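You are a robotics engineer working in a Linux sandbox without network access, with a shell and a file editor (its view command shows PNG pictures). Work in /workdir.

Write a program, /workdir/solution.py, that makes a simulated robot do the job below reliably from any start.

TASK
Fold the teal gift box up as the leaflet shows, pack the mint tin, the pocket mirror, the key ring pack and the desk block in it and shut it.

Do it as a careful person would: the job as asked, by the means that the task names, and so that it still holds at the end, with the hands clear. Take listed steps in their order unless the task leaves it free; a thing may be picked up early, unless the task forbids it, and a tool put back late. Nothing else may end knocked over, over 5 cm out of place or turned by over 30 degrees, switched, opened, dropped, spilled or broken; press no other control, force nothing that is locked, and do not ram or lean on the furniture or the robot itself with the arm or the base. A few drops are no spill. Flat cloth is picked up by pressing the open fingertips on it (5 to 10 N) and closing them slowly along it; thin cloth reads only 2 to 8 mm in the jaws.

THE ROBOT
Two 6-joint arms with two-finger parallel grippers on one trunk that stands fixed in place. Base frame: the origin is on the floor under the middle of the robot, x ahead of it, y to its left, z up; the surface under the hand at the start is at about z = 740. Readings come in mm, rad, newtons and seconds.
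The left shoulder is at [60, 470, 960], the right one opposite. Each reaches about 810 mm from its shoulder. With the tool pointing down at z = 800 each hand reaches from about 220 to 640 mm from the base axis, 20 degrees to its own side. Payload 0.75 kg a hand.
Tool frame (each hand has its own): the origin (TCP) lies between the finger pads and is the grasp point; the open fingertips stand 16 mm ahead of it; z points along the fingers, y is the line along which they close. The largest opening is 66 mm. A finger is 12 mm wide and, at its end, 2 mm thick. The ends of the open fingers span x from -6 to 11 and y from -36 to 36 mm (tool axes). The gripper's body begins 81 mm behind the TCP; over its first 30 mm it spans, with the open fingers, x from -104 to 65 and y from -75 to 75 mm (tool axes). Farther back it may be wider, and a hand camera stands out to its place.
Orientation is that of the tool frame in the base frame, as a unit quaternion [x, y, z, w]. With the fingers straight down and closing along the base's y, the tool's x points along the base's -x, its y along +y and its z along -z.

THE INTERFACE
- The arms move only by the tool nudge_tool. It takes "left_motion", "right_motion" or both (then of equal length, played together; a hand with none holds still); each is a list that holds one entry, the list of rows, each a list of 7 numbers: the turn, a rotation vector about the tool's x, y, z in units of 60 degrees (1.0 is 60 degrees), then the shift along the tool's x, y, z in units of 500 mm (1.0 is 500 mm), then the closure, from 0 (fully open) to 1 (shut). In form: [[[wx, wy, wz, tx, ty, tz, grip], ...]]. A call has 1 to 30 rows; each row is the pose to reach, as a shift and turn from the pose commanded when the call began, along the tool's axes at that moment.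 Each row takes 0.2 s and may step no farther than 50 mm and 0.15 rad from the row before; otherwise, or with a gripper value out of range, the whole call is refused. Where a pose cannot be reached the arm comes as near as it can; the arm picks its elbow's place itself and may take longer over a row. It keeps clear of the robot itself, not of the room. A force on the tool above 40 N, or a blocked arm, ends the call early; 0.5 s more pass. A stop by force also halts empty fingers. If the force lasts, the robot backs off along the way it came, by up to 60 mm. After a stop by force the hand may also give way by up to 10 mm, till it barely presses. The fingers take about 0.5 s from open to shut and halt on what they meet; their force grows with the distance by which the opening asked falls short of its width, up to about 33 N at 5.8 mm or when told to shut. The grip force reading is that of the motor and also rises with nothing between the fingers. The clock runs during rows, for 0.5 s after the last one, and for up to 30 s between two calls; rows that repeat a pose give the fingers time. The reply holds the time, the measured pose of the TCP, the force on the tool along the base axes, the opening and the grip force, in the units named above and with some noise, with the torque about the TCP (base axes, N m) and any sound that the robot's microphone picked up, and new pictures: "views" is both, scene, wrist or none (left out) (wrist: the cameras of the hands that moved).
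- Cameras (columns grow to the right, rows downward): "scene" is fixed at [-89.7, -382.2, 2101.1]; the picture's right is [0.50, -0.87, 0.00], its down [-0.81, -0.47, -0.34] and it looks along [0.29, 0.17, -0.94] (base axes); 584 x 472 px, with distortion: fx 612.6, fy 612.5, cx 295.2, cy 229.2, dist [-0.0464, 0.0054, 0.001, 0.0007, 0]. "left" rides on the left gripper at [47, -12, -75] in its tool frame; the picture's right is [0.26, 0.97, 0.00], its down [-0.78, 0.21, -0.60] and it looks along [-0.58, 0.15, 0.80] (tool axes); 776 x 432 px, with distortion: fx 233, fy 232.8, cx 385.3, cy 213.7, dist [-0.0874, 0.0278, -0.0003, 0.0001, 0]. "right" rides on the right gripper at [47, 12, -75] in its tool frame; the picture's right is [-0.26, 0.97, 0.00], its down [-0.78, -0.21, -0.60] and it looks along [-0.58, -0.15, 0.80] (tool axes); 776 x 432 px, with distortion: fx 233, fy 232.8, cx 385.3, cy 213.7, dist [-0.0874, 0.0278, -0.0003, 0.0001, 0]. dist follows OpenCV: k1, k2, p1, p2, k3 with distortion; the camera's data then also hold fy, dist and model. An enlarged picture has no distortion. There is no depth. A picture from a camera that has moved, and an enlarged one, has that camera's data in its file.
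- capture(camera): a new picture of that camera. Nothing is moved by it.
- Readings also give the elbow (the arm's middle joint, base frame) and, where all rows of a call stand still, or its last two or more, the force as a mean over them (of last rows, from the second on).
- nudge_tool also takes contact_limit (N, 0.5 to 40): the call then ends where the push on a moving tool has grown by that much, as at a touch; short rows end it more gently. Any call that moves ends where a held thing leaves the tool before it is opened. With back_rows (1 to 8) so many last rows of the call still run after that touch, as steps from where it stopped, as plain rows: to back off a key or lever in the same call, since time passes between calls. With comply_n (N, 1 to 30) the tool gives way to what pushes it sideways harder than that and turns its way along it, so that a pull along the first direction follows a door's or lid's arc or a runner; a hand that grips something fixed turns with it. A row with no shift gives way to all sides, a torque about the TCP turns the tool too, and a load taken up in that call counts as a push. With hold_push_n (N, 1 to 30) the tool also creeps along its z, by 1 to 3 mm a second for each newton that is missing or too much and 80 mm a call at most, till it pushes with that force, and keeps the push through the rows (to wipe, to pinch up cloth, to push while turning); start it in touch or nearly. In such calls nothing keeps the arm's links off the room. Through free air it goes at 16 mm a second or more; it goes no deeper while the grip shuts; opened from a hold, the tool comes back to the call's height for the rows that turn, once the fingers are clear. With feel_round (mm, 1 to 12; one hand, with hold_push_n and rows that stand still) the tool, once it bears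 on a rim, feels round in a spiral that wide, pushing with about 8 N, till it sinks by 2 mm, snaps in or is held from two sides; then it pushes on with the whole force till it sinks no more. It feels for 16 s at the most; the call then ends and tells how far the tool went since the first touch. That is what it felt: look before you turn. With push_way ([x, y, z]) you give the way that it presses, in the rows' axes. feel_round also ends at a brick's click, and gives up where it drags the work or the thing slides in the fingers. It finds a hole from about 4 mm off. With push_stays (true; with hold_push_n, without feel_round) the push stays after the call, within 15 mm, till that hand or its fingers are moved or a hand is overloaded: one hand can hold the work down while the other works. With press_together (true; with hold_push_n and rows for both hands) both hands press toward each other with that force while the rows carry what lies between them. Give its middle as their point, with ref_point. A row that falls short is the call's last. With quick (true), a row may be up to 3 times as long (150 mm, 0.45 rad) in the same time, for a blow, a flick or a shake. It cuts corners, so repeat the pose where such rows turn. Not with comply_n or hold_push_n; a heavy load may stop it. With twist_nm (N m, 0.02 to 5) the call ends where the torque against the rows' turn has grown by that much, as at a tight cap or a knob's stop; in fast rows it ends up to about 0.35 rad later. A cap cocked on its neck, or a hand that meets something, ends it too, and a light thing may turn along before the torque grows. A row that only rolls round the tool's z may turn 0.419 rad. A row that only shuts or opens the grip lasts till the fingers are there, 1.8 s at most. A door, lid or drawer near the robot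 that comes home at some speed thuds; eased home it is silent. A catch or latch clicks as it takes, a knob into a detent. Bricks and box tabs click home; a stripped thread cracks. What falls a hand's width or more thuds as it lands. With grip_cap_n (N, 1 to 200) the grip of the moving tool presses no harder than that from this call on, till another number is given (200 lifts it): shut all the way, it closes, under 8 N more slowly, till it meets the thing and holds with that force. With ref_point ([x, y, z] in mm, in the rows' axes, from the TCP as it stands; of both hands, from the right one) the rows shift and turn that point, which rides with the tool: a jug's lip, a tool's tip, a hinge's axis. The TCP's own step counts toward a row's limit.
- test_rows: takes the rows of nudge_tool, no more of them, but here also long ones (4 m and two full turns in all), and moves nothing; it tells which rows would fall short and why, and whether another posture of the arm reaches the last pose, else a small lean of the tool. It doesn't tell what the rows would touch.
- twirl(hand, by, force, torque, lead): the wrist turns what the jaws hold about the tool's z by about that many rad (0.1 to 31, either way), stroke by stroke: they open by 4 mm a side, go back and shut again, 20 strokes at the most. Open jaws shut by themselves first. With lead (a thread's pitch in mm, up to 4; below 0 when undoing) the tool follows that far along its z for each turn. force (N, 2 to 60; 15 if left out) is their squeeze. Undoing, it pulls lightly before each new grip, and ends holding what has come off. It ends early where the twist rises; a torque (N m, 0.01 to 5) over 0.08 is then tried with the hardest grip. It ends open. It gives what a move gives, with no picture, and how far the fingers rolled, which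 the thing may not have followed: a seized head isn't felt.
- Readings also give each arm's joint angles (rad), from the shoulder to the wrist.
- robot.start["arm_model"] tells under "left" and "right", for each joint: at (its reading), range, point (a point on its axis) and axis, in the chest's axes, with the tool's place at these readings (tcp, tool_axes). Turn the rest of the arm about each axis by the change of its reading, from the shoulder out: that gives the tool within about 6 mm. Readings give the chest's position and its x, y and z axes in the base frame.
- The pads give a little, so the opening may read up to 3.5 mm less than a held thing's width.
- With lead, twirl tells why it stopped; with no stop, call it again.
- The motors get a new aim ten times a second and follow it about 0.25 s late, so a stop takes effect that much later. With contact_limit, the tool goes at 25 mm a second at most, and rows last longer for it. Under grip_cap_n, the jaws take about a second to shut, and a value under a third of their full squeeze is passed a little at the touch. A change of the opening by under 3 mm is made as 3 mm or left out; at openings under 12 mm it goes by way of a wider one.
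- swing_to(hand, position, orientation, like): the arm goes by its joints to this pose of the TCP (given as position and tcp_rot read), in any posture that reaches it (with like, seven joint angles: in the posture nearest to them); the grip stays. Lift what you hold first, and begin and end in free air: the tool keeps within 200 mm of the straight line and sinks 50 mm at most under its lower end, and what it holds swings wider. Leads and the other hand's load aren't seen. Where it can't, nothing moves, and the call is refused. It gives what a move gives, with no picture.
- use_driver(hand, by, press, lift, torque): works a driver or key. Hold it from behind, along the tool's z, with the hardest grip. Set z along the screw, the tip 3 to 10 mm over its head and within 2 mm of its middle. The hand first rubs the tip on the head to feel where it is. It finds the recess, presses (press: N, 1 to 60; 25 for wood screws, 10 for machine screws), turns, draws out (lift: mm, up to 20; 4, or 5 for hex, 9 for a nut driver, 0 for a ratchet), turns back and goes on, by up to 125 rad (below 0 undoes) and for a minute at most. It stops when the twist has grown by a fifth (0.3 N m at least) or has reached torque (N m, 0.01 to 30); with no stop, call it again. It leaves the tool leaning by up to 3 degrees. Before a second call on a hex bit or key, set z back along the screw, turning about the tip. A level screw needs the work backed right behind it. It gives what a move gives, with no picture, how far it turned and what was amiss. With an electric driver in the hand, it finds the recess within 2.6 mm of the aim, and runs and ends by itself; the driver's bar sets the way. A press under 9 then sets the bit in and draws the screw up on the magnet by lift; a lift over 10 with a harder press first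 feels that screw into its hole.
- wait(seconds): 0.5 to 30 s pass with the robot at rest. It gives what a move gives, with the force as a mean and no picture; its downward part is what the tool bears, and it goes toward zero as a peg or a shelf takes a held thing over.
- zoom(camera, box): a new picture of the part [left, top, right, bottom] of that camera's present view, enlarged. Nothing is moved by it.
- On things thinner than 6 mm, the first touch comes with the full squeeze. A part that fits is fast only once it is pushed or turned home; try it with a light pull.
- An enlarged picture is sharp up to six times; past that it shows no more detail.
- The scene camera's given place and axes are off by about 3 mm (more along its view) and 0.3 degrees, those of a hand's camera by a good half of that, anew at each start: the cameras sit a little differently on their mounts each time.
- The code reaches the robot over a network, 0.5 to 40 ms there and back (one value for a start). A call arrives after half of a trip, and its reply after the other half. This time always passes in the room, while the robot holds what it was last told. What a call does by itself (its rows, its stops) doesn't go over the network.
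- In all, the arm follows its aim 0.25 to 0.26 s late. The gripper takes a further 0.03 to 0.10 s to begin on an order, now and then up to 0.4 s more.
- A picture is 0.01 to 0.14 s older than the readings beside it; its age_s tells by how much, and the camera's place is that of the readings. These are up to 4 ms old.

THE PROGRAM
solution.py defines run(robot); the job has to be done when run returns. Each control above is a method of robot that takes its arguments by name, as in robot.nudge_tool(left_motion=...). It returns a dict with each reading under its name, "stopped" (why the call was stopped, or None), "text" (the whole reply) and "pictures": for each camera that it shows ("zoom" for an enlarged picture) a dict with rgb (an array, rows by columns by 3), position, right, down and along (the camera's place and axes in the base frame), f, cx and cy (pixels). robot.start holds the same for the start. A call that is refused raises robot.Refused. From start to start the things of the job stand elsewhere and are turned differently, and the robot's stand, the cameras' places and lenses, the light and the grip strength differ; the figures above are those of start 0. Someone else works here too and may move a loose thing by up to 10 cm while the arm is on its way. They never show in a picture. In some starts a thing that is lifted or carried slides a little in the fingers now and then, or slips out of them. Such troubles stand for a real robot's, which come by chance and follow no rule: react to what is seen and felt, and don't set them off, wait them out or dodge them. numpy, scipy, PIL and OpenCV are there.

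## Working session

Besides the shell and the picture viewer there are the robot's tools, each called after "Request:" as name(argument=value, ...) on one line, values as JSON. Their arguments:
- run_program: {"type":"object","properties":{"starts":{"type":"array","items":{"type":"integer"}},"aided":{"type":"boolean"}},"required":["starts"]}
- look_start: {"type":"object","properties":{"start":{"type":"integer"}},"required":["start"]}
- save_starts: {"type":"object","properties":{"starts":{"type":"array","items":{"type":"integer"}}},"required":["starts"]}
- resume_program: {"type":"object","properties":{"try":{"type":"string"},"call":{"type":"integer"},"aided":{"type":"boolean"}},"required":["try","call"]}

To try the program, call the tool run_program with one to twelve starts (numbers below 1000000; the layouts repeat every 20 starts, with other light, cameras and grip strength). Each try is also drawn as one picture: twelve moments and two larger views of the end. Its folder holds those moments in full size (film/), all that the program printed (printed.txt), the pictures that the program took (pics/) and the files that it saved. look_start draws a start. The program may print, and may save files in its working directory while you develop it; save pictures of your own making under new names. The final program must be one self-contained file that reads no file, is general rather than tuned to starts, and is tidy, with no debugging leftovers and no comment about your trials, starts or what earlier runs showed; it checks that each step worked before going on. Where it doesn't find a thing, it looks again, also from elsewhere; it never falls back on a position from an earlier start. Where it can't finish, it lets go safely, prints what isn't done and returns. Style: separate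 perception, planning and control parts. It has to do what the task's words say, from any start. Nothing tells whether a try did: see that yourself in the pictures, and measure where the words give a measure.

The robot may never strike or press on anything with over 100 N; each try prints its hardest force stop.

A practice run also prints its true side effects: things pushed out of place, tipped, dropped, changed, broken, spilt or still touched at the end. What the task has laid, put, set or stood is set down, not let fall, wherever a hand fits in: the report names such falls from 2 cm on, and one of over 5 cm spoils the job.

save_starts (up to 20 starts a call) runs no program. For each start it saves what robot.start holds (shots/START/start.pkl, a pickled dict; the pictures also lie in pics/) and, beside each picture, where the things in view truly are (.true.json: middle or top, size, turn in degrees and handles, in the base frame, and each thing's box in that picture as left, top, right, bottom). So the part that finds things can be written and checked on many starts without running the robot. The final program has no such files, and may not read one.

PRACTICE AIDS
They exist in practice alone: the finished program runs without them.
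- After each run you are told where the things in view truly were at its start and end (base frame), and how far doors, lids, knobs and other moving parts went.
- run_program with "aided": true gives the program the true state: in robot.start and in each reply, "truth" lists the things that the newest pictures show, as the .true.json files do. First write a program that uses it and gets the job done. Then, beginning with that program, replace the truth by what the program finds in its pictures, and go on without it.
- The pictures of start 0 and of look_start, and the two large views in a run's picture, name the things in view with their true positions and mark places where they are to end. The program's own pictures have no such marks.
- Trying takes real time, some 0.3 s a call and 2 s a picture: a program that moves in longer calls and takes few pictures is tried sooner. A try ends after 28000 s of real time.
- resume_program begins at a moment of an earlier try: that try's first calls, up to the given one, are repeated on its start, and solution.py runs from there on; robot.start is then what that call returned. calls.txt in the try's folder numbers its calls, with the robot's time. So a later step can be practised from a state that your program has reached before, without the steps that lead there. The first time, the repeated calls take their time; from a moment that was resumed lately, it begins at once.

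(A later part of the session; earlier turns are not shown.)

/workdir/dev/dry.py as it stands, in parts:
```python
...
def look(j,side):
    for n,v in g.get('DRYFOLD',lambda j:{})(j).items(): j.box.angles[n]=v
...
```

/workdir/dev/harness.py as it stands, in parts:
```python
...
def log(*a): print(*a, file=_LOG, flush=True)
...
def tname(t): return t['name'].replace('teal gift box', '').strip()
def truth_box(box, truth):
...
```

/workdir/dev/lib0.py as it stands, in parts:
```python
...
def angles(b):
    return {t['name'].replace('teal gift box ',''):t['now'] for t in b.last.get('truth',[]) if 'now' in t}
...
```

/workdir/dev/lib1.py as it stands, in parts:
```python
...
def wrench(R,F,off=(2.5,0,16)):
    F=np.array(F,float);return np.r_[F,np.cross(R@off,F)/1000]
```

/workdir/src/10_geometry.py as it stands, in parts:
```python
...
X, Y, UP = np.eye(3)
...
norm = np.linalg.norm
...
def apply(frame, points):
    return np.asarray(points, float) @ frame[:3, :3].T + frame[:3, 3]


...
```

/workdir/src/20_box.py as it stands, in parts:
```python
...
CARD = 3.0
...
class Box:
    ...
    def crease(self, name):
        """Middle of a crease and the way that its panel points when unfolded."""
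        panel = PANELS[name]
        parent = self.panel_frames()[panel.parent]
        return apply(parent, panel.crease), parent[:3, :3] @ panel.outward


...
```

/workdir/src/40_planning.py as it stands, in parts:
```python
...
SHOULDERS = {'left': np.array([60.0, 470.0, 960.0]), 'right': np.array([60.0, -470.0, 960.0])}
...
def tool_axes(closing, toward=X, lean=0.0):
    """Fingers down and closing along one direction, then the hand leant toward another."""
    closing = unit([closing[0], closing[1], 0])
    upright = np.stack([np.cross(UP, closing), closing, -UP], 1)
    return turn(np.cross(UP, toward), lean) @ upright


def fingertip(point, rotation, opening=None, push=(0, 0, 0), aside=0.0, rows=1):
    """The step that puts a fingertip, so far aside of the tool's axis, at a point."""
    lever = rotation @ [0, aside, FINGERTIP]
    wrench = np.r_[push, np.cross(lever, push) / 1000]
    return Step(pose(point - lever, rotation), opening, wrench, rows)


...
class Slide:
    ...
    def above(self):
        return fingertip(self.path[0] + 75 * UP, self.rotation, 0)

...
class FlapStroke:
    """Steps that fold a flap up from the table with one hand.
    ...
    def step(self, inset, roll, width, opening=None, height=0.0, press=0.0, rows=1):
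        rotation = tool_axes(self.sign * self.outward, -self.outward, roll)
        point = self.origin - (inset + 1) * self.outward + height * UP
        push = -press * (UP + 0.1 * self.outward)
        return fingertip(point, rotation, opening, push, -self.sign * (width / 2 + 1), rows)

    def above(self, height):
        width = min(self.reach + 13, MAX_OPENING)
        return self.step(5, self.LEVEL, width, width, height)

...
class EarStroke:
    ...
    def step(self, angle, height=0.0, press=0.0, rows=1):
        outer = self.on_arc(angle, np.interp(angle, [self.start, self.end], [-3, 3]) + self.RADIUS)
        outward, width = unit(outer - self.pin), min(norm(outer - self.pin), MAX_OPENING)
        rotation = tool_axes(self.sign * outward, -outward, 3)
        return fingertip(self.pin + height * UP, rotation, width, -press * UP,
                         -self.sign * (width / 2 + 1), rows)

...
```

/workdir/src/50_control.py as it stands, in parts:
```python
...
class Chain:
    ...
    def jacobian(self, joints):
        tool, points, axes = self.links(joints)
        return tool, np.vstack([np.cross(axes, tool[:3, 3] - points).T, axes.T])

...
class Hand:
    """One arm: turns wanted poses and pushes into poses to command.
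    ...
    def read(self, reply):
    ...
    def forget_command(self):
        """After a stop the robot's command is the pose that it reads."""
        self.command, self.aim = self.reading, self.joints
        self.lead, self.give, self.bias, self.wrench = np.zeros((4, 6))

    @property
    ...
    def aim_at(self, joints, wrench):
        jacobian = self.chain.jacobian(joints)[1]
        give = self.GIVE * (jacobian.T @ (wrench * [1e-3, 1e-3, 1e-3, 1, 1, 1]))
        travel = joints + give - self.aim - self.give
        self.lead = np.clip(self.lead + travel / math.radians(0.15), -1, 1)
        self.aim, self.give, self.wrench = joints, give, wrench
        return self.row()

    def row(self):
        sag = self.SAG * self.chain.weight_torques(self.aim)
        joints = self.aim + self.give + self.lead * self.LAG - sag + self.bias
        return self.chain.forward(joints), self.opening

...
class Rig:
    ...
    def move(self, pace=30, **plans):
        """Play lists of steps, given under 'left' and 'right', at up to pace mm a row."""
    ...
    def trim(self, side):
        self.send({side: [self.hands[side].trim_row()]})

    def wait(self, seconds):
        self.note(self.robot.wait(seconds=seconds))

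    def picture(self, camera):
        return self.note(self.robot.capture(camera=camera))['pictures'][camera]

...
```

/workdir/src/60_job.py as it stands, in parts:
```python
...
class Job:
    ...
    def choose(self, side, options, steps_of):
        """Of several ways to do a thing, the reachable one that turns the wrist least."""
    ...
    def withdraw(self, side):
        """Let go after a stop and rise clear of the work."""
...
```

```bash
cd /workdir && cat dev/harness.py dev/s1.py dev/s2.py dev/b.sh dev/o.sh dev/dry.py dev/vis1.py; ls runs start0 start0/pics
```

```text
# ---------------------------------------------------------------- dev harness
import glob, os, pickle, time, traceback
np.set_printoptions(precision=1, suppress=True, linewidth=170)
_LOG = open('out.txt', 'w')
def log(*a): print(*a, file=_LOG, flush=True)
class Proxy:
    def __init__(s, robot): s.r = robot; s.start = robot.start; s.n = 0; s.t = robot.start['time_s']; s.truth = robot.start.get('truth'); s.Refused = getattr(robot, 'Refused', Exception); s.npic = 0
    def __getattr__(s, name):
        def call(**k):
            r = getattr(s.r, name)(**k); s.n += 1; s.t = r.get('time_s', s.t); s.npic += len(r.get('pictures') or {})
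            if r.get('pictures'): s.truth = r.get('truth')
            t = [l for l in r.get('text', '').splitlines() if not l.startswith(('left_', 'right_', 'time_s', 'chest')) and len(l) > 3 and 'joints allow' not in l and 'stops so far' not in l and 'picture' not in l and '.png' not in l]
            if t and not r.get('pictures'): log('  TEXT', s.n, t)
            return r
        return call
def tname(t): return t['name'].replace('teal gift box', '').strip()
def truth_box(box, truth):
    T = {tname(t): t for t in truth or []}
    for n in PANELS:
        if n in T: box.angles[n] = T[n]['now']
    if '' in T and box.frame is None: box.frame = table_pose(*T['']['centre'][:2], T['']['yaw'])
    x0 = np.r_[box.frame[:2, 3], heading(box.frame[:3, 0])]
    def res(x):
        b = Box(table_pose(*x), box.angles); F = b.panel_frames(); r = list((x - x0) * .001)
        if '' in T: r += list(x[:2] - T['']['centre'][:2]) + [wrap(x[2] - T['']['yaw'])]
        for n, p in PANELS.items():
            if n in T and p.parent:
                c, o = b.crease(n); ax = F[p.parent][:3, :3] @ np.cross(p.outward, UP); d = np.array(T[n]['pivot']) - c
                d -= ax * (d @ ax) * (0 if n.endswith(('wall', 'top', 'flap')) or n == 'lid' else 1)
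                if p.parent == 'base' or all(a in T or abs(box.angles[a]) < .5 for a in anc(n)): r += list(d[:2])
        return r
    box.frame = table_pose(*least_squares(res, x0, loss='soft_l1').x)
def anc(n):
    p = PANELS[n].parent
    return [] if p in (None, 'base') else [p] + anc(p)
def show(box): return 'box %s %.1f ' % (box.frame[:2, 3], heading(box.frame[:3, 0]) % 360) + ' '.join('%s=%.0f' % (''.join(w[0] for w in k.split()), v) for k, v in box.angles.items() if abs(v) > .6)
def dev_scene(self, half=300):
    if 'DRY' in globals(): return
    pic = self.scene; c = self.box.point(0, 60, 30); u = lens(pic, apply(inv(campose(pic)), [c]))[0]; h, w = pic['rgb'].shape[:2]
    hw = min(half * pic['f'] / norm(c - pic['position']), w / 2); hh = hw * h / w
    x = min(max(u[0], hw), w - hw); y = min(max(u[1], hh), h - hh)
    self.rig.enlarged('scene', [x - hw, y - hh, x + hw, y + hh]); truth_box(self.box, self.rig.robot.truth)
def dev_look(self, side):
    if 'DRY' in globals(): return
    R = self.rig.robot; pic = self.rig.picture(side); tw = R.truth; truth_box(self.box, tw)
    h = self.hands[side]
    pickle.dump(dict(pic=pic, eye=h.tool @ inv(h.reading) @ campose(pic) @ h.mount, frame=self.box.frame, angles=self.box.angles, tool=h.tool, side=side), open('look_%04d.pkl' % R.n, 'wb'))
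    log('t%.0f c%d' % (R.t, R.n), show(self.box))
def dev_angle(self, names, side='right'):
    if 'DRY' in globals(): return
    self.rig.picture(side); T = {tname(t): t for t in self.rig.robot.truth or []}
    log('    c%d' % self.rig.robot.n, [T[n]['now'] if n in T else None for n in names], T.get('', {}).get('centre'), T.get('', {}).get('yaw'), T.get('', {}).get('tilt'))
Job.look = dev_look; Job.dev_angle = dev_angle; Job.dev_scene = dev_scene
def dev_calibrate(self):
    B = self.box.frame; O = []; c = B[:3, 3]
    for h in ('right', 'left'):
        a = self.hands[h]; s = 1 if h == 'right' else -1
        self.park('left' if h == 'right' else 'right')
        yy = min(c[1], -60) if h == 'right' else max(c[1] + 110, -20)
        V = [(330, yy, 150, 0, 0, 0), (300, yy - s * 120, 130, 0, 0, s * 60), (400, yy - s * 40, 120, 30, s * 90, s * 90), (320, yy - s * 110, 220, 15, s * 180, s * 20), (390, yy + s * 10, 100, 25, s * 60, s * 10), (300, yy, 110, 25, s * 90, s * 50)]
        for i, (x, y, z, t, az, yaw) in enumerate(V):
            try: self.rig.travel(h, pose([x, y, TABLE + z], tool_axes(turn(UP, yaw) @ Y, -(turn(UP, az) @ X), t)), 66, height=0)
            except Stopped as e: log(e); continue
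            if 'DRY' in globals(): continue
            pic = self.rig.picture(h); Mt = inv(a.reading) @ campose(pic); q = a.joints
            Xc, n, e = fit_flat(pic, inv(a.tool @ Mt) @ B)
            if n < 40: log('bad view', h, i); continue
            O.append((h, q, Mt, Xc, np.linalg.cholesky(inv(fit_flat.info[3] + np.diag([.5**2] * 3 + [.002**2] * 3))).T))
            def res(x, raw=False):
                Bx = B @ twist(np.r_[x[24:26], 0, 0, 0, x[26]]); R = []
                for hh, q, Mt, Xc, Wt in O:
                    k = 0 if hh == 'right' else 12
                    E = inv(self.hands[hh].chain.forward(q + x[k:k + 6]) @ Mt @ twist(x[k + 6:k + 12])) @ Bx @ inv(Xc); c = np.array([0, 0, 100.])
                    e = np.r_[apply(E, c) - c, to_rotvec(E[:3, :3])]; R.append(e if raw else Wt @ e)
                return np.array(R) if raw else np.r_[np.ravel(R), x / sig]
            sig = np.r_[np.tile([.04] * 6 + [1.5] * 3 + [.004] * 3, 2), .3, .3, .002]
            if i in (0, len(V) - 1):
                x = least_squares(res, np.zeros(27), x_scale=sig).x
                for hh, k in (('right', 0), ('left', 12)): self.hands[hh].offsets = x[k:k + 6]; self.hands[hh].mount = twist(x[k + 6:k + 12])
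    if O: log('cal', np.degrees(x[:6]), x[6:9], np.degrees(x[12:18]), x[18:21], res(x, True)[:, :3].std(0))
def ckpt(job, name):
    R = job.rig.robot
    if 'DRY' in globals(): return
    d = {k: v for k, v in vars(job).items() if k not in ('rig', 'hands', 'box', 'sight')}
    H = {s: ({k: v for k, v in vars(h).items() if k != 'chain'}, vars(h.chain)) for s, h in job.hands.items()}
    pickle.dump(dict(job=d, hands=H, box=vars(job.box), t=R.t, n=R.n), open(f'ck_{name}.pkl', 'wb')); log('CKPT', name, 'call', R.n, 't', R.t, 'wall %.0f' % (time.time() - T0))
def load(job, d, R):
    vars(job).update(d['job']); job.rig = Rig.__new__(Rig); job.rig.robot = R; job.rig.hands = job.hands = {}
    for s, (v, c) in d['hands'].items():
        h = job.hands[s] = Hand.__new__(Hand); vars(h).update(v); h.chain = Chain.__new__(Chain); vars(h.chain).update(c)
    job.box = Box(None); vars(job.box).update(d['box']); R.n = d['n']
def begin(robot):
    R = Proxy(robot)
    if robot.start['time_s'] == 0:
        job = Job(R); job.scene = robot.start['pictures']['scene']; job.box = Box(None); truth_box(job.box, R.truth); return job, None
    for f in ([DRY] if 'DRY' in globals() else sorted(glob.glob('/workdir/runs/*/ck_*.pkl'))[::-1]):
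        d = pickle.load(open(f, 'rb'))
        if 'hands' in d and ('DRY' in globals() or abs(d['t'] - R.t) < 2.5 and all(np.allclose(d['hands'][s][0]['reading'][:3, 3], robot.start[s + '_position'], atol=.6) for s in ('left', 'right'))):
            job = Job.__new__(Job); load(job, d, R); log('resumed', f); return job, os.path.basename(f)[3:-4]
    raise RuntimeError('no checkpoint')
def run(robot):
    global T0
    T0 = time.time(); job, done = begin(robot); names = [n for n, _ in STAGES]
    try:
        for n, f in STAGES[names.index(done) + 1 if done in names else 0:]:
            f(job)
            if n != 'cal': job.dev_scene(); log(show(job.box))
            ckpt(job, n)
    except Exception:
        log(traceback.format_exc()[-900:])
        if 'DRY' in globals(): raise
    log('end wall %.0f' % (time.time() - T0))
def st_slide(j):
    j.slide_flat(table_pose(330, min(j.box.frame[1, 3] + 20, -200), 180))
STAGES = [('cal', dev_calibrate), ('slide', st_slide),
          ('far', lambda j: j.fold_flap(['left side'], 78, (330, j.box.frame[1, 3]))),
          ('near', lambda j: j.fold_flap(['right side'], 78, (378, j.box.frame[1, 3]))),
          ('ear1', lambda j: (j.slide(355, j.box.frame[1, 3]), j.fold_ear('right front ear'))),
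          ]
def tips(j, st, tag):
    h = j.hands['right']; T = h.tool; w = h.width
    a, b = [apply(T, [0, s * st.sign * w / 2, 16]) - st.origin for s in (-1, 1)]
    log('   %-6s w %.1f S %.1f in %.1f %.1f out %.1f %.1f F' % (tag, w, getattr(h, 'squeeze', 0), a @ st.outward, a[2], b @ st.outward, b[2]), h.force)
def trial(j, name, S, N, inset, sq, drag=2, r0=-2.5, top=20):
    rig = j.rig; st = FlapStroke(j.box, [name], 0, j.sign); w = st.reach + inset - 1; wide = min(66, w + 7); h = j.hands['right']
    def P(roll, width, op=None, h=0, n=N, dr=drag, rows=1):
        rot = tool_axes(st.sign * st.outward, -st.outward, roll)
        return fingertip(st.origin - (inset + 1) * st.outward + h * UP, rot, op, -n * UP - dr * st.outward * (n > 0), -st.sign * (width / 2 + 1), rows)
    log('trial', name, 'S', S, 'N', N, 'inset', inset, 'sq', sq, 'drag', drag, 'r0', r0)
    rig.move(right=[P(r0, wide, wide, 12, 0), P(r0, wide, wide, 5, 0, rows=3)], grip_cap_n=S); rig.trim('right')
    rig.move(right=[P(r0, wide, rows=3), P(r0, w, w - sq), P(r0, w, rows=4)]); tips(j, st, 'close'); w0 = h.width; r = r0
    try:
        for r in np.arange(5, top + .1, 2.5):
            rig.move(right=[P(r, w, rows=3 if r == 5 else 1)]); tips(j, st, 'r%.0f' % r)
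            if h.width < w - sq + 1.7 and getattr(h, 'squeeze', 0) < 6: break
    except Stopped as e: log(e)
    if 'DRY' not in globals():
        rig.picture('right'); T = {tname(t): t for t in rig.robot.truth}; truth_box(j.box, rig.robot.truth)
        log('   ANGLE', T[name]['now'], 'box moved', ((j.box.crease(name)[0] - st.origin) @ st.outward).round(1))
    rig.move(right=[P(2, w, rows=3), P(2, w, h=4, n=0, rows=2), P(0, wide, wide, h=16, n=0, rows=2)])
    j.look('right')
def st_try(j):
    j.sign = j.choose('right', (1, -1), lambda sign: [FlapStroke(j.box, ['left side'], 0, sign).step(2, roll, CARD) for roll in (0, 25, 50)])
    j.rig.travel('right', FlapStroke(j.box, ['left side'], 0, j.sign).above(40).tool, 66)
    for a in ((13, 21, 5, 9), (16, 21, 5, 7), (200, 21, 9, 6), (16, 27, 5, 9), (19, 27, 8, 8)):
        trial(j, 'left side', *a)
STAGES = [('cal', dev_calibrate), ('slide', None), ('try', st_try)]
#!/bin/bash
cd /workdir; cat src/*.py dev/vis1.py dev/harness.py "$@" > solution.py
#!/bin/bash
cd /workdir; n=$(ls runs | tail -1 | cut -c1-3); for d in runs/${n}_*; do echo $d; cut -c1-${1:-200} $d/out.txt; done; date +%T
# kinematic dry run of solution.py.  usage: dry.py START | runs/NNN/ck_x.pkl
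import sys,pickle,os,numpy as np
from scipy.spatial.transform import Rotation as Rot
arg=sys.argv[1];ck=None if arg.isdigit() else os.path.abspath(arg);os.makedirs('/tmp/dry',exist_ok=True);os.chdir('/tmp/dry')
g={'DRY':ck};exec(open('/workdir/solution.py').read(),g)
if ck: start={'time_s':1}
else:
    import json
    start=pickle.load(open(f'/workdir/shots/{arg}/start.pkl','rb'));start['truth']=json.load(open(f'/workdir/shots/{arg}/pics/000_scene.true.json'))['things']
class R:
    def __getattr__(s,n): return lambda **k:{'stopped':None,'text':'','pictures':{'zoom':None,'left':None,'right':None,'scene':None}}
r=R();r.start=start
def note(s,r):
    for h in s.hands.values(): h.joints=h.aim;h.reading=h.chain.forward(h.aim);h.width=h.opening
    return r
g['Rig'].note=note
def look(j,side):
    for n,v in g.get('DRYFOLD',lambda j:{})(j).items(): j.box.angles[n]=v
def angle(j,names,side=None):
    for n in names: j.box.angles[n]=min(j.box.angles[n]+(20 if 'ear' not in n else 42)/len(names),85)
g['Job'].look=look;g['Job'].dev_angle=angle
g['run'](r);print(open('out.txt').read()[-300:]);print('dry ok')
def tf(T,P): return apply(T,P)
def twist2(v,c): return pose(v[:3]+c-from_rotvec(v[3:])@c,from_rotvec(v[3:]))
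Rot=Rotation
TH=3.0
HALF=[(0,-205.6),(36,-205.6),(37.5,-208.5),(69,-208.5),(70.4,-205.6),(90.7,-205.6),(93.8,-158),(93.8,-151.6),(97.8,-151.6),(97.8,-101),None,(99.2,-157.2),(134,-157.2),(144,-136.8),(144,-98),(146.2,-98),(146.2,99.6),(144,99.6),(144,136.8),(134,156.4),(99.2,156.4),None,(92.6,159.2),(105,165),(118,178),(134,204.8),(134,322.8),(93,338.4),(92.6,346),(87,346),(75.6,388),(0,388)]
SLOT=[(34.8,-96.8),(34.8,-92),(71.6,-92),(71.6,-96.8),(34.8,-96.8)]
def outline(step=5):
    P=[];N=[];I=[]
    k=0
    for line in (HALF,SLOT):
        for a,b in zip(line,line[1:]):
            k+=1
            if a is None or b is None: continue
            a,b=np.array(a,float),np.array(b,float);L=np.linalg.norm(b-a)
            if L<8: continue
            n=max(1,int(L/step));d=(b-a)/L
            for t in (np.arange(n)+.5)/n:
                for s in (1,-1):
                    p=a+(b-a)*t;P.append([p[0]*s,p[1],0]);N.append([d[1]*s,-d[0],0]);I.append(k*s)
    return np.array(P),np.array(N),np.array(I)
def campose(pic): return pose(pic['position'],Rot.from_matrix(np.stack([pic['right'],pic['down'],pic['along']],1)).as_matrix())
def lens(pic,Q):
    z=np.maximum(Q[:,2],1e-3);x=Q[:,0]/z;y=Q[:,1]/z
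    if 'dist' in pic:
        k1,k2,p1,p2,k3=pic['dist'];r2=np.minimum(x*x+y*y,6);k=1+k1*r2+k2*r2*r2+k3*r2**3
        x,y=x*k+2*p1*x*y+p2*(r2+2*x*x),y*k+p1*(r2+2*y*y)+2*p2*x*y
    return np.stack([pic['cx']+pic['f']*x,pic['cy']+pic.get('fy',pic['f'])*y],-1)
def fit_flat(pic,X,radii=(40,30,20,12,8,5,4,3,3),draw=None):
    # X: box -> camera
    rgb=cv2.GaussianBlur(pic['rgb'].astype(np.float32),(0,0),0.7)
    r,g,bl=rgb[...,0],rgb[...,1],rgb[...,2]
    teal=(g-r)/(g+r+20)
    img=np.dstack([teal,r,g-r])
    P0,N,I=outline();h,w=r.shape
    for rad in radii:
        eye=inv(X)[:3,3]
        P=P0.copy();P[:,2]=np.where(((eye-P0)*N).sum(1)>0,0,TH)
        Q=tf(X,P);u=lens(pic,Q);D=np.cross([0,0,1],N)
        t=lens(pic,tf(X,P+D*.5))-u;n=np.stack([t[:,1],-t[:,0]],1);n/=np.linalg.norm(n,axis=1)[:,None]+1e-9
        n*=np.sign(((lens(pic,tf(X,P+N*.5))-u)*n).sum(1))[:,None]
        s=np.arange(-rad-3,rad+3.01,.5)
        S=(u[:,None]+n[:,None]*s[None,:,None]).astype(np.float32)
        V=cv2.remap(img,S,None,cv2.INTER_LINEAR,borderValue=(0,0,0))
        tin=V[:,:-12,0];tout=V[:,12:,0];rout=V[:,12:,1]
        G=(V[:,7:-5,1]-V[:,5:-7,1])
        ok=(tin>.13)&(tout<.03)&(rout>60)
        sc=np.where(ok,G,0);k=np.clip(sc.argmax(1),1,sc.shape[1]-2);a=np.arange(len(k))
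        g0,g1,g2=G[a,k-1],G[a,k],G[a,k+1]
        d=s[6:-6][k]+.5*np.clip((g0-g2)/(2*(g0-2*g1+g2)-1e-6),-1,1)
        good=(sc[a,k]>6)&(Q[:,2]>20)&(u[:,0]>2)&(u[:,0]<w-3)&(u[:,1]>2)&(u[:,1]<h-3)
        if good.sum()<12: return X,0,9
        c=np.array([0,0,100.])
        J=np.stack([((lens(pic,tf(twist2(np.eye(6)[j]*e,c),Q))-u)*n).sum(1)/e for j,e in enumerate([.1]*3+[1e-3]*3)],1)[good];d=d[good]
        x=np.zeros(6);L=np.diag([1/10**2]*3+[1/.1**2]*3)*rad
        for _ in range(6):
            wt=1/(1+((d-J@x)/(rad*.2))**2)**2
            x=np.linalg.solve(J.T@(J*wt[:,None])+L,J.T@(wt*d))
        X=twist2(x,c)@X
    res=d-J@x
    if draw is not None:
        im=pic['rgb'].copy()
        for p in lens(pic,tf(X,P))[Q[:,2]>20]: cv2.circle(im,tuple(map(int,np.clip(p,-1e4,1e4))),1,(255,0,0),-1)
        for p in u[good]: cv2.circle(im,tuple(map(int,p)),1,(255,255,0),-1)
        draw.append(im)
    fit_flat.info=(I[good],res,Q[good,2]/pic['f'],np.linalg.inv(J.T@(J*wt[:,None])/.4**2+L))
    return X,good.sum(),np.median(np.abs(res))
runs:
002_start1
003_start0
004_start10
005_start14
006_start14
007_start0
007_start10
007_start14
008_start10
009_start0
009_start10
010_start10
011_start10
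012_start10
013_start10
014_start10
015_start10
016_start10
017_start10
018_start10
019_start10
020_start10
021_start10
022_start10
023_start10
024_start10
025_start0
025_start10
026_start10
027_start10
028_start10

start0:
pics

start0/pics:
000_left.json
000_left.png
000_right.json
000_right.png
000_scene.json
000_scene.png
```

View /workdir/start0/pics/000_scene.png

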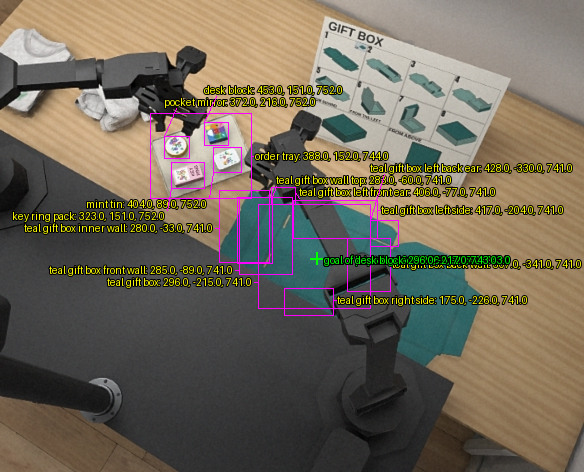

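```bash
cd /workdir && cat runs/028_start10/out.txt | cut -c1-150; echo; cat runs/026_start10/out.txt | cut -c1-170 | tail -40
```

```text
resumed /workdir/runs/027_start10/ck_slide.pkl
trial left side S 13 N 21 inset 5 sq 9 drag 2 r0 -2.5
   close  w 55.8 S 12.9 in -5.1 1.2 out 50.7 -1.0 F [ 4.4  0.4 14.8]
   r5     w 55.5 S 11.7 in -5.2 1.0 out 50.1 5.9 F [ 5.6  1.4 13.1]
   r8     w 55.5 S 11.2 in -5.3 1.3 out 49.7 8.8 F [ 5.6  2.2 13. ]
   r10    w 55.2 S 10.9 in -5.1 1.1 out 49.3 10.6 F [ 6.9  1.5 12.6]
   r12    w 44.4 S 0.1 in -4.4 1.3 out 39.0 10.7 F [ 2.  -0.5 14.3]
   ANGLE 0.1 box moved 1.2
t66 c45 box [ 357.7 -194.6] 170.9 
trial left side S 16 N 21 inset 5 sq 7 drag 2 r0 -2.5
   close  w 50.4 S 12.5 in -2.7 1.1 out 47.7 -0.9 F [ 5.7  0.6 11.8]
   r5     w 50.1 S 12.5 in -2.7 0.9 out 47.2 5.2 F [ 7.1  2.1 12.1]
   r8     w 50.1 S 12.0 in -2.7 1.1 out 47.0 7.6 F [ 6.1  1.2 12.4]
   r10    w 49.8 S 11.6 in -2.8 1.2 out 46.3 9.7 F [ 6.7  1.5 11.8]
   r12    w 49.8 S 11.2 in -2.8 1.1 out 45.9 11.7 F [ 4.5  1.9 12.6]
   r15    w 45.6 S 0.0 in -1.6 1.1 out 42.5 12.6 F [ 5.7  0.8 12. ]
   ANGLE 0.7 box moved -3.5
t77 c56 box [ 354.1 -194.5] 171.0 ls=1
trial left side S 200 N 21 inset 9 sq 6 drag 2 r0 -2.5
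   close  w 55.5 S 13.0 in -5.4 0.9 out 50.1 -1.0 F [ 5.   0.3 11.7]
   r5     w 53.1 S 5.6 in -5.2 1.1 out 47.7 6.0 F [ 4.6  2.  13.4]
   ANGLE 9.7 box moved -1.8
t84 c63 box [ 349.9 -193.8] 170.9 ls=3
trial left side S 16 N 27 inset 5 sq 9 drag 2 r0 -2.5
   close  w 54.6 S 13.8 in -4.7 0.9 out 49.9 -1.4 F [ 7.   3.1 15.2]
   r5     w 54.3 S 15.6 in -4.7 1.2 out 49.4 6.0 F [ 6.6  2.3 16.7]
   r8     w 54.0 S 15.5 in -4.6 1.0 out 49.0 8.1 F [ 7.6  2.1 16.6]
   r10    w 54.0 S 14.6 in -4.7 1.0 out 48.5 10.3 F [ 6.8  1.6 17.3]
   r12    w 43.8 S 0.1 in -3.9 1.1 out 38.9 10.2 F [ 3.4 -0.1 17.8]
   ANGLE 1.7 box moved -7.6
t96 c73 box [ 342.2 -193.8] 170.6 ls=2
trial left side S 19 N 27 inset 8 sq 8 drag 2 r0 -2.5
   close  w 51.9 S 12.6 in -4.7 0.7 out 47.2 -0.9 F [ 4.4  0.5 17.2]
   r5     w 51.6 S 11.2 in -5.0 1.0 out 46.4 5.8 F [ 5.9  1.9 16.3]
   r8     w 51.6 S 10.9 in -5.1 1.1 out 46.1 8.0 F [ 4.9  0.9 18.2]
   r10    w 51.6 S 10.8 in -4.9 1.2 out 45.9 10.1 F [ 5.6  0.9 17.5]
   r12    w 51.3 S 10.9 in -5.1 1.1 out 45.1 12.1 F [ 6.   1.7 16.4]
   r15    w 51.3 S 10.1 in -5.0 1.1 out 44.6 14.1 F [ 5.2  1.2 17.3]
   r18    w 51.0 S 9.1 in -4.9 1.2 out 43.8 16.4 F [ 5.5  1.5 18.1]
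   r20    w 51.0 S 9.3 in -5.0 1.2 out 42.9 18.7 F [ 6.9  2.2 17.1]
   ANGLE 27.1 box moved -2.8
t109 c86 box [ 335.  -193.7] 171.0 ls=7
box [ 335.  -193.7] 171.0 ls=7
CKPT try call 87 t 109.4 wall 130
end wall 130

   press  w 60.0 inner u -3.9 z 0.8 outer u 56.0 z -2.3 F [-3.6 -4.1 31.7]
   close  w 45.9 inner u -3.8 z 0.9 outer u 42.1 z -1.8 F [ 6.5 -0.9 15.5]
   roll   w 45.6 inner u -5.2 z 1.4 outer u 40.1 z 6.0 F [ 9.   1.6 17.1]
   ANGLE 10.1 box moved -9.2
trial left side S 13 N 22 drag 6 disp 4 r0 -3.5
   hover  w 61.2 inner u -5.7 z 4.8 outer u 55.4 z 1.1 F [ 2.3  1.8 -3. ]
   press  w 60.0 inner u -5.8 z 1.0 outer u 54.1 z -2.3 F [-6.3 -1.3 31. ]
   close  w 50.1 inner u -4.9 z 1.2 outer u 45.2 z -1.7 F [ 7.4 -0.1 16. ]
   roll   w 47.4 inner u -6.9 z 0.9 outer u 40.3 z 5.7 F [ 8.2 -0.5 16.4]
   ANGLE 9.8 box moved -9.4
trial left side S 18 N 22 drag 9 disp 4 r0 -2.5
   hover  w 60.6 inner u -5.3 z 4.2 outer u 55.2 z 1.5 F [ 0.5  0.7 -2.3]
   press  w 60.9 inner u -5.9 z 1.0 outer u 55.0 z -1.7 F [ 1.  -0.7 28.2]
   close  w 48.3 inner u -7.5 z 0.8 outer u 40.8 z -1.3 F [ 9.  -0.5 16.3]
   roll   w 46.2 inner u -8.7 z 1.3 outer u 37.3 z 5.8 F [ 7.9  0.8 16.7]
   ANGLE 9.2 box moved -12.4
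trial left side S 12 N 15 drag 6 disp 4 r0 -3
   hover  w 60.9 inner u -3.4 z 5.0 outer u 57.5 z 2.3 F [ 2.1  0.6 -2. ]
   press  w 60.6 inner u -5.3 z 0.8 outer u 55.2 z -2.2 F [-4.5 -1.6 21.5]
   close  w 51.3 inner u -6.9 z 0.9 outer u 44.3 z -1.7 F [ 6.6 -0.5 12.2]
   roll   w 44.7 inner u -9.4 z 0.6 outer u 35.1 z 5.3 F [ 4.3  0.3 13.2]
   ANGLE 0.5 box moved -11.5
CKPT try call 89 t 122.9 wall 153
slide 30 12 box [ 293.5 -192.4] 171.8 
  tip [ 290.2 -195.   743.7] aim [ 293.5 -192.4  743. ] [-2.1 -4.  23.8]
  tip [ 316.6 -191.   743.6] aim [ 323.5 -192.4  743. ] [-7.7 -2.1 16.4]
  tip [ 320.1 -189.7  803.6] aim [ 323.5 -192.4  803. ] [ 0.2  0.  -2.4]
box [ 320.  -188.5] 170.9 
slide -30 12 box [ 320.  -188.5] 170.9 
  tip [ 316.4 -191.   743.5] aim [ 320.  -188.5  743. ] [-1.1 -2.5 21.8]
  tip [ 289.2 -191.7  743.7] aim [ 290.  -188.5  743. ] [4.9 0.7 5.2]
  tip [ 290.8 -189.6  804.3] aim [ 290.  -188.5  803. ] [-0.1 -0.5 -2.9]
box [ 296.5 -188.3] 172.5 
slide 30 7 box [ 296.5 -188.3] 172.5 
  tip [ 294.7 -191.   743.6] aim [ 296.5 -188.3  743. ] [-1.7 -1.5 16.4]
  tip [ 320.  -185.3  743.6] aim [ 326.5 -188.3  743. ] [-7.3 -3.1 14.6]
  tip [ 322.7 -188.   803.3] aim [ 326.5 -188.3  803. ] [ 0.3 -0.3 -2.9]
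box [ 321.1 -182.5] 171.3 
CKPT drag call 104 t 144.6 wall 199
end wall 199
```

```bash
cd /workdir && python3 - <<'E'
import re
s=open('src/50_control.py').read()
s=s.replace('''        self.lead, self.give, self.bias, self.wrench = np.zeros((4, 6))
''','''        self.lead, self.give, self.relief, self.bias, self.wrench = np.zeros((5, 6))
''')
s=s.replace('''        jacobian = self.chain.jacobian(joints)[1]
        give = self.GIVE * (jacobian.T @ (wrench * [1e-3, 1e-3, 1e-3, 1, 1, 1]))
        travel = joints + give - self.aim - self.give
        self.lead = np.clip(self.lead + travel / math.radians(0.15), -1, 1)
''','''        """Under a firm press the lead is kept from adding to the motors' downward force."""
        levers = self.chain.jacobian(joints)[1].T * [1e-3, 1e-3, 1e-3, 1, 1, 1]
        compliance = self.GIVE[:, None] * levers
        give = compliance @ wrench
        travel = joints + give - self.aim - self.give
        self.lead = np.clip(self.lead + travel / math.radians(0.15), -1, 1)
        rise = np.linalg.lstsq(compliance, self.lead * self.LAG, rcond=1e-4)[0][2]
        self.relief = -compliance[:, 2] * rise * np.interp(-wrench[2], [14, 22], [0, 1])
''')
s=s.replace("joints = self.aim + self.give + self.lead * self.LAG - sag + self.bias","joints = self.aim + self.give + self.relief + self.lead * self.LAG - sag + self.bias")
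open('src/50_control.py','w').write(s)
s=open('dev/harness.py').read()
s=s.replace("h = job.hands[s] = Hand.__new__(Hand); vars(h).update(v);","h = job.hands[s] = Hand.__new__(Hand); h.relief = np.zeros(6); h.squeeze = 0; vars(h).update(v);")
open('dev/harness.py','w').write(s)
E
cat > dev/s2.py <<'E'
def tips(j, st, tag):
    h = j.hands['right']; T = h.tool; w = h.width
    a, b = [apply(T, [0, s * st.sign * w / 2, 16]) - st.origin for s in (-1, 1)]
    log('   %-6s w %.1f S %.1f in %.1f %.1f out %.1f %.1f F' % (tag, w, getattr(h, 'squeeze', 0), a @ st.outward, a[2], b @ st.outward, b[2]), h.force)
def trial(j, names, S1, S2, N, inset, drag=2, r0=-2.5, top=20, pause=0):
    rig = j.rig; h = j.hands['right']
    sign = j.choose('right', (1, -1), lambda sign: [FlapStroke(j.box, names, 0, sign).step(2, roll, CARD) for roll in (0, 25, 50)])
    rig.travel('right', FlapStroke(j.box, names, 0, sign).above(60).tool, 66, height=70); j.look('right')
    st = FlapStroke(j.box, names, 0, sign); w = st.reach + inset - 1; wide = min(66, w + 7)
    def P(roll, width, op=None, h=0, n=N, dr=drag, rows=1):
        rot = tool_axes(st.sign * st.outward, -st.outward, roll)
        return fingertip(st.origin - (inset + 1) * st.outward + h * UP, rot, op, -n * UP - dr * st.outward * (n > 0), -st.sign * (width / 2 + 1), rows)
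    log('trial', names, 'S', S1, S2, 'N', N, 'inset', inset, 'drag', drag, 'r0', r0, 'r', norm((st.origin - SHOULDERS['right'])[:2]).round())
    try:
        rig.move(right=[P(r0, wide, wide, 12, 0), P(r0, wide, wide, 5, 0, rows=3)], grip_cap_n=S1); rig.trim('right')
        rig.move(right=[P(r0, wide, n=8, rows=2), P(r0, wide, rows=3), P(r0, w, w - 14), P(r0, w, rows=4)]); tips(j, st, 'close'); r = r0
        for r in [3] + list(np.arange(7, top + .1, 3)):
            rig.move(right=[P(r, w, rows=3)], grip_cap_n=S1 if r == 3 else S2); tips(j, st, 'r%.0f' % r)
            if h.width < w - 11 and h.squeeze < 6: break
            if r == 10 and pause: rig.wait(pause)
        if 'DRY' not in globals():
            rig.picture('right'); T = {tname(t): t for t in rig.robot.truth}; truth_box(j.box, rig.robot.truth)
            log('   ANGLE', [j.box.angles[n] for n in names], 'box moved', ((j.box.crease(names[0])[0] - st.origin) @ st.outward).round(1))
        rig.move(right=[P(2, w, rows=3, n=8), P(2, w, h=4, n=0, rows=2), P(0, wide, wide, h=30, n=0, rows=2)])
    except Stopped as e: log(e); j.withdraw('right')
def st_try(j):
    trial(j, ['left side'], 10, 17, 30, 5)
    trial(j, ['right side'], 10, 17, 30, 5)
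    trial(j, ['left lid wing'], 10, 17, 30, 5)
    trial(j, ['right lid wing'], 10, 17, 30, 5)
    trial(j, ['lid flap'], 10, 17, 30, 5)
    trial(j, ['inner wall'], 10, 17, 30, 5)
STAGES = [('cal', dev_calibrate), ('slide', None), ('try', st_try)]
E
dev/b.sh dev/s2.py; python3 dev/dry.py runs/027_start10/ck_slide.pkl; grep trial /tmp/dry/out.txt
```

```text
r3     w 32.0 S 0.0 in 2.0 0.4 out 33.9 2.1 F [ 0.6  0.4 -1.6]
trial ['inner wall'] S 10 17 N 30 inset 5 drag 2 r0 -2.5 r 538.0
   close  w 37.6 S 0.0 in 2.0 -0.3 out 39.6 -2.0 F [ 0.6  0.4 -1.6]
   r3     w 37.6 S 0.0 in 2.0 0.4 out 39.5 2.4 F [ 0.6  0.4 -1.6]
box [ 356.6 -194.3] 171.1 
end wall 1

dry ok
trial ['left side'] S 10 17 N 30 inset 5 drag 2 r0 -2.5 r 471.0
trial ['right side'] S 10 17 N 30 inset 5 drag 2 r0 -2.5 r 354.0
trial ['left lid wing'] S 10 17 N 30 inset 5 drag 2 r0 -2.5 r 349.0
trial ['right lid wing'] S 10 17 N 30 inset 5 drag 2 r0 -2.5 r 173.0
trial ['lid flap'] S 10 17 N 30 inset 5 drag 2 r0 -2.5 r 252.0
trial ['inner wall'] S 10 17 N 30 inset 5 drag 2 r0 -2.5 r 538.0
```

```bash
cd /workdir && sed -i "/right lid wing/d" dev/s2.py && dev/b.sh dev/s2.py
```

```text
(no output)
```

Request:
resume_program(try="027_start10", call=34, aided=true)

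```text
start 10: the program ran to its end; ended at 130 s after 58 calls; force stops 0; side effects: none; picture: runs/029_start10/film.png
truly, at the start (base frame, mm): teal gift box middle [406.0, -191.0, 741.0], turned 162.0 degrees; mint tin middle [429.0, 176.0, 752.0], turned -10.0 degrees; teal gift box inside top [405.0, -192.0, 743.0], turned 162.0 degrees; pocket mirror middle [531.0, 258.0, 752.0], turned 7.0 degrees; key ring pack middle [451.0, 276.0, 752.0], turned -16.0 degrees; desk block middle [507.0, 157.0, 752.0], turned -17.0 degrees; teal gift box right side middle [290.0, -153.0, 741.0], turned to 0.0 degrees (shut 90.0, open 0.0); teal gift box right front ear middle [329.0, -32.0, 741.0], turned to -0.0 degrees (shut 90.0, open 0.0); teal gift box front wall middle [445.0, -70.0, 741.0], turned to -0.0 degrees (shut 90.0, open 0.0); teal gift box wall top middle [454.0, -43.0, 741.0], turned to -0.0 degrees (shut 90.0, open 0.0); order tray middle [480.0, 217.0, 744.0], turned -13.0 degrees; teal gift box inner wall middle [462.0, -17.0, 741.0], turned to 0.0 degrees (shut 90.0, open 0.0); teal gift box right back ear middle [251.0, -273.0, 741.0], turned to 0.0 degrees (shut 90.0, open 0.0); teal gift box back wall middle [366.0, -311.0, 741.0], turned to -0.0 degrees (shut 90.0, open 0.0); white printed t-shirt middle [536.0, 465.0, 764.0], its own corners (two of the hem, then the upper outer ends) [[529.0, 495.0, 741.0], [517.0, 473.0, 741.0], [560.0, 416.0, 741.0], [456.0, 481.0, 747.0]], the middle of its top edge [597.0, 466.0, 750.0], 23% lying open; teal gift box left side middle [521.0, -228.0, 741.0], turned to 0.0 degrees (shut 90.0, open 0.0)
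truly, at the end (base frame, mm): teal gift box middle [356.0, -201.0, 742.0], turned 171.0 degrees; mint tin middle [429.0, 176.0, 752.0], turned -10.0 degrees; teal gift box inside top [356.0, -203.0, 743.0], turned 171.0 degrees; pocket mirror middle [531.0, 258.0, 752.0], turned 7.0 degrees; key ring pack middle [451.0, 276.0, 752.0], turned -16.0 degrees; desk block middle [507.0, 157.0, 752.0], turned -17.0 degrees; teal gift box inner wall middle [384.0, -20.0, 743.0], turned to 1.0 degrees (shut 90.0, open 0.0); teal gift box wall top middle [380.0, -48.0, 742.0], turned to 1.3 degrees (shut 90.0, open 0.0); teal gift box front wall middle [375.0, -76.0, 742.0], turned to 0.0 degrees (shut 90.0, open 0.0); teal gift box right front ear middle [255.0, -56.0, 742.0], turned to 0.2 degrees (shut 90.0, open 0.0); teal gift box left front ear middle [496.0, -94.0, 744.0], turned to -0.0 degrees (shut 90.0, open 0.0); teal gift box right side middle [236.0, -182.0, 742.0], turned to 0.0 degrees (shut 90.0, open 0.0); teal gift box left side middle [476.0, -220.0, 744.0], turned to 5.1 degrees (shut 90.0, open 0.0); order tray middle [480.0, 217.0, 744.0], turned -13.0 degrees; teal gift box back wall middle [337.0, -326.0, 742.0], turned to -0.0 degrees (shut 90.0, open 0.0); teal gift box right back ear middle [217.0, -307.0, 742.0], turned to 0.0 degrees (shut 90.0, open 0.0)
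truly, parts that move: teal gift box right side turns from 90 (shut) to 0 (open) degrees: 0 at the start, 0 to 0 on the way, 0 at the end; teal gift box right front ear turns from 90 (shut) to 0 (open) degrees: -0 at the start, -0 to 0.2 on the way, 0.2 at the end; teal gift box front wall turns from 90 (shut) to 0 (open) degrees: -0 at the start, -0.1 to 0.1 on the way, 0 at the end; teal gift box wall top turns from 90 (shut) to 0 (open) degrees: -0 at the start, -0.1 to 11.5 on the way, 1.3 at the end; teal gift box inner wall turns from 90 (shut) to 0 (open) degrees: 0 at the start, 0 to 12.3 on the way, 1 at the end; teal gift box right back ear turns from 90 (shut) to 0 (open) degrees: 0 at the start, 0 to 0 on the way, 0 at the end; teal gift box back wall turns from 90 (shut) to 0 (open) degrees: -0 at the start, -0.1 to -0 on the way, -0 at the end; teal gift box left side turns from 90 (shut) to 0 (open) degrees: 0 at the start, 0 to 24.2 on the way, 5.1 at the end
```

```bash
cd /workdir && dev/o.sh
```

```text
runs/029_start10
resumed /workdir/runs/027_start10/ck_slide.pkl
t55 c36 box [ 356.6 -194.5] 171.2 
trial ['left side'] S 10 17 N 30 inset 5 drag 2 r0 -2.5 r 471.0
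   close  w 55.5 S 8.7 in -5.4 1.0 out 50.0 -1.0 F [ 6.4  1.1 25.2]
   r3     w 55.2 S 8.9 in -5.5 1.0 out 49.6 3.9 F [ 7.7  2.9 25.1]
   r7     w 54.9 S 15.7 in -5.7 1.2 out 48.8 7.9 F [ 8.   3.3 24.1]
   r10    w 54.6 S 15.2 in -5.2 0.9 out 48.5 10.7 F [ 7.5  2.9 25.2]
   r13    w 54.6 S 15.9 in -5.6 1.2 out 47.6 13.7 F [ 7.4  2.9 24.9]
   r16    w 54.3 S 15.3 in -5.4 1.0 out 46.7 16.1 F [ 7.3  4.2 25. ]
   r19    w 54.0 S 14.9 in -5.6 1.2 out 45.5 18.8 F [ 7.7  3.5 25. ]
   ANGLE [24.2] box moved -0.4
t72 c49 box [ 356.1 -194.4] 170.9 ls=5
trial ['right side'] S 10 17 N 30 inset 5 drag 2 r0 -2.5 r 354.0
  TEXT 50 ["right hand out of reach, approached as far as the arm can: row 1 (row 1: the arm would meet the robot's body; short by 13.0 mm and 0.017 rad)"]
out of reach
t78 c55 box [ 356.3 -194.2] 170.9 ls=5
trial ['left lid wing'] S 10 17 N 30 inset 5 drag 2 r0 -2.5 r 348.0
   close  w 48.9 S 9.4 in -6.1 0.7 out 42.8 -1.1 F [ 5.8 -2.3 25.5]
   r3     w 48.6 S 7.9 in -6.2 0.6 out 42.3 3.4 F [ 8.4 -0.8 23.6]
   r7     w 48.3 S 15.6 in -6.2 0.8 out 41.7 6.8 F [ 9.1 -2.1 24.2]
   r10    w 48.0 S 14.7 in -6.0 0.7 out 41.3 9.1 F [ 8.9 -1.2 24.8]
   r13    w 48.0 S 16.1 in -6.2 0.6 out 40.6 11.3 F [ 8.6  0.  25.5]
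   r16    w 47.7 S 15.6 in -6.1 0.9 out 39.8 13.9 F [10.  -1.3 22.8]
   r19    w 34.2 S 0.0 in -5.0 0.9 out 27.4 11.6 F [ 2.6 -1.7 20.3]
   ANGLE [6.5] box moved -1.6
t98 c68 box [ 357.1 -194.3] 171.1 ls=5 llw=5
trial ['lid flap'] S 10 17 N 30 inset 5 drag 2 r0 -2.5 r 253.0
   close  w 45.9 S 9.9 in -6.7 0.3 out 39.1 -1.7 F [ 0.1 -1.8 21.3]
   r3     w 45.9 S 8.6 in -6.5 0.4 out 39.3 2.8 F [ 1.7 -1.8 24. ]
   r7     w 45.6 S 15.9 in -6.5 0.6 out 38.8 6.0 F [ 2.5 -1.7 25.2]
   r10    w 45.3 S 15.0 in -6.3 0.5 out 38.3 8.5 F [ 1.8 -1.9 23.2]
   r13    w 45.3 S 14.4 in -6.3 0.6 out 37.9 10.7 F [-1.8  0.  22.1]
   r16    w 31.5 S 0.0 in 0.2 0.9 out 30.5 9.7 F [-1.7  0.5 12. ]
   ANGLE [3.1] box moved -0.9
t115 c80 box [ 357.3 -193.7] 171.0 lf=3 ls=5 llw=5
trial ['inner wall'] S 10 17 N 30 inset 5 drag 2 r0 -2.5 r 539.0
   close  w 54.6 S 9.2 in -5.4 0.6 out 49.2 -1.6 F [ 5.8  8.2 25.5]
   r3     w 54.6 S 8.8 in -5.5 0.8 out 49.0 3.9 F [ 4.6  7.1 27.4]
   r7     w 54.3 S 15.6 in -5.5 0.7 out 48.4 7.2 F [ 4.6  8.4 26.5]
   r10    w 54.3 S 14.9 in -5.7 0.8 out 47.8 10.0 F [ 5.2  8.1 27.5]
   r13    w 54.0 S 14.5 in -5.7 0.8 out 46.9 12.9 F [ 5.5  9.  27.4]
   r16    w 54.0 S 14.4 in -5.8 0.8 out 46.2 15.6 F [ 4.2  6.7 27.9]
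   r19    w 53.7 S 15.5 in -5.5 1.0 out 45.3 18.3 F [ 5.4  8.7 26.8]
   ANGLE [12.3] box moved 0.7
box [ 356.1 -200.8] 171.2 wt=1 iw=1 lf=3 ls=5 llw=5
CKPT try call 92 t 129.8 wall 151
end wall 151
10:20:01
```

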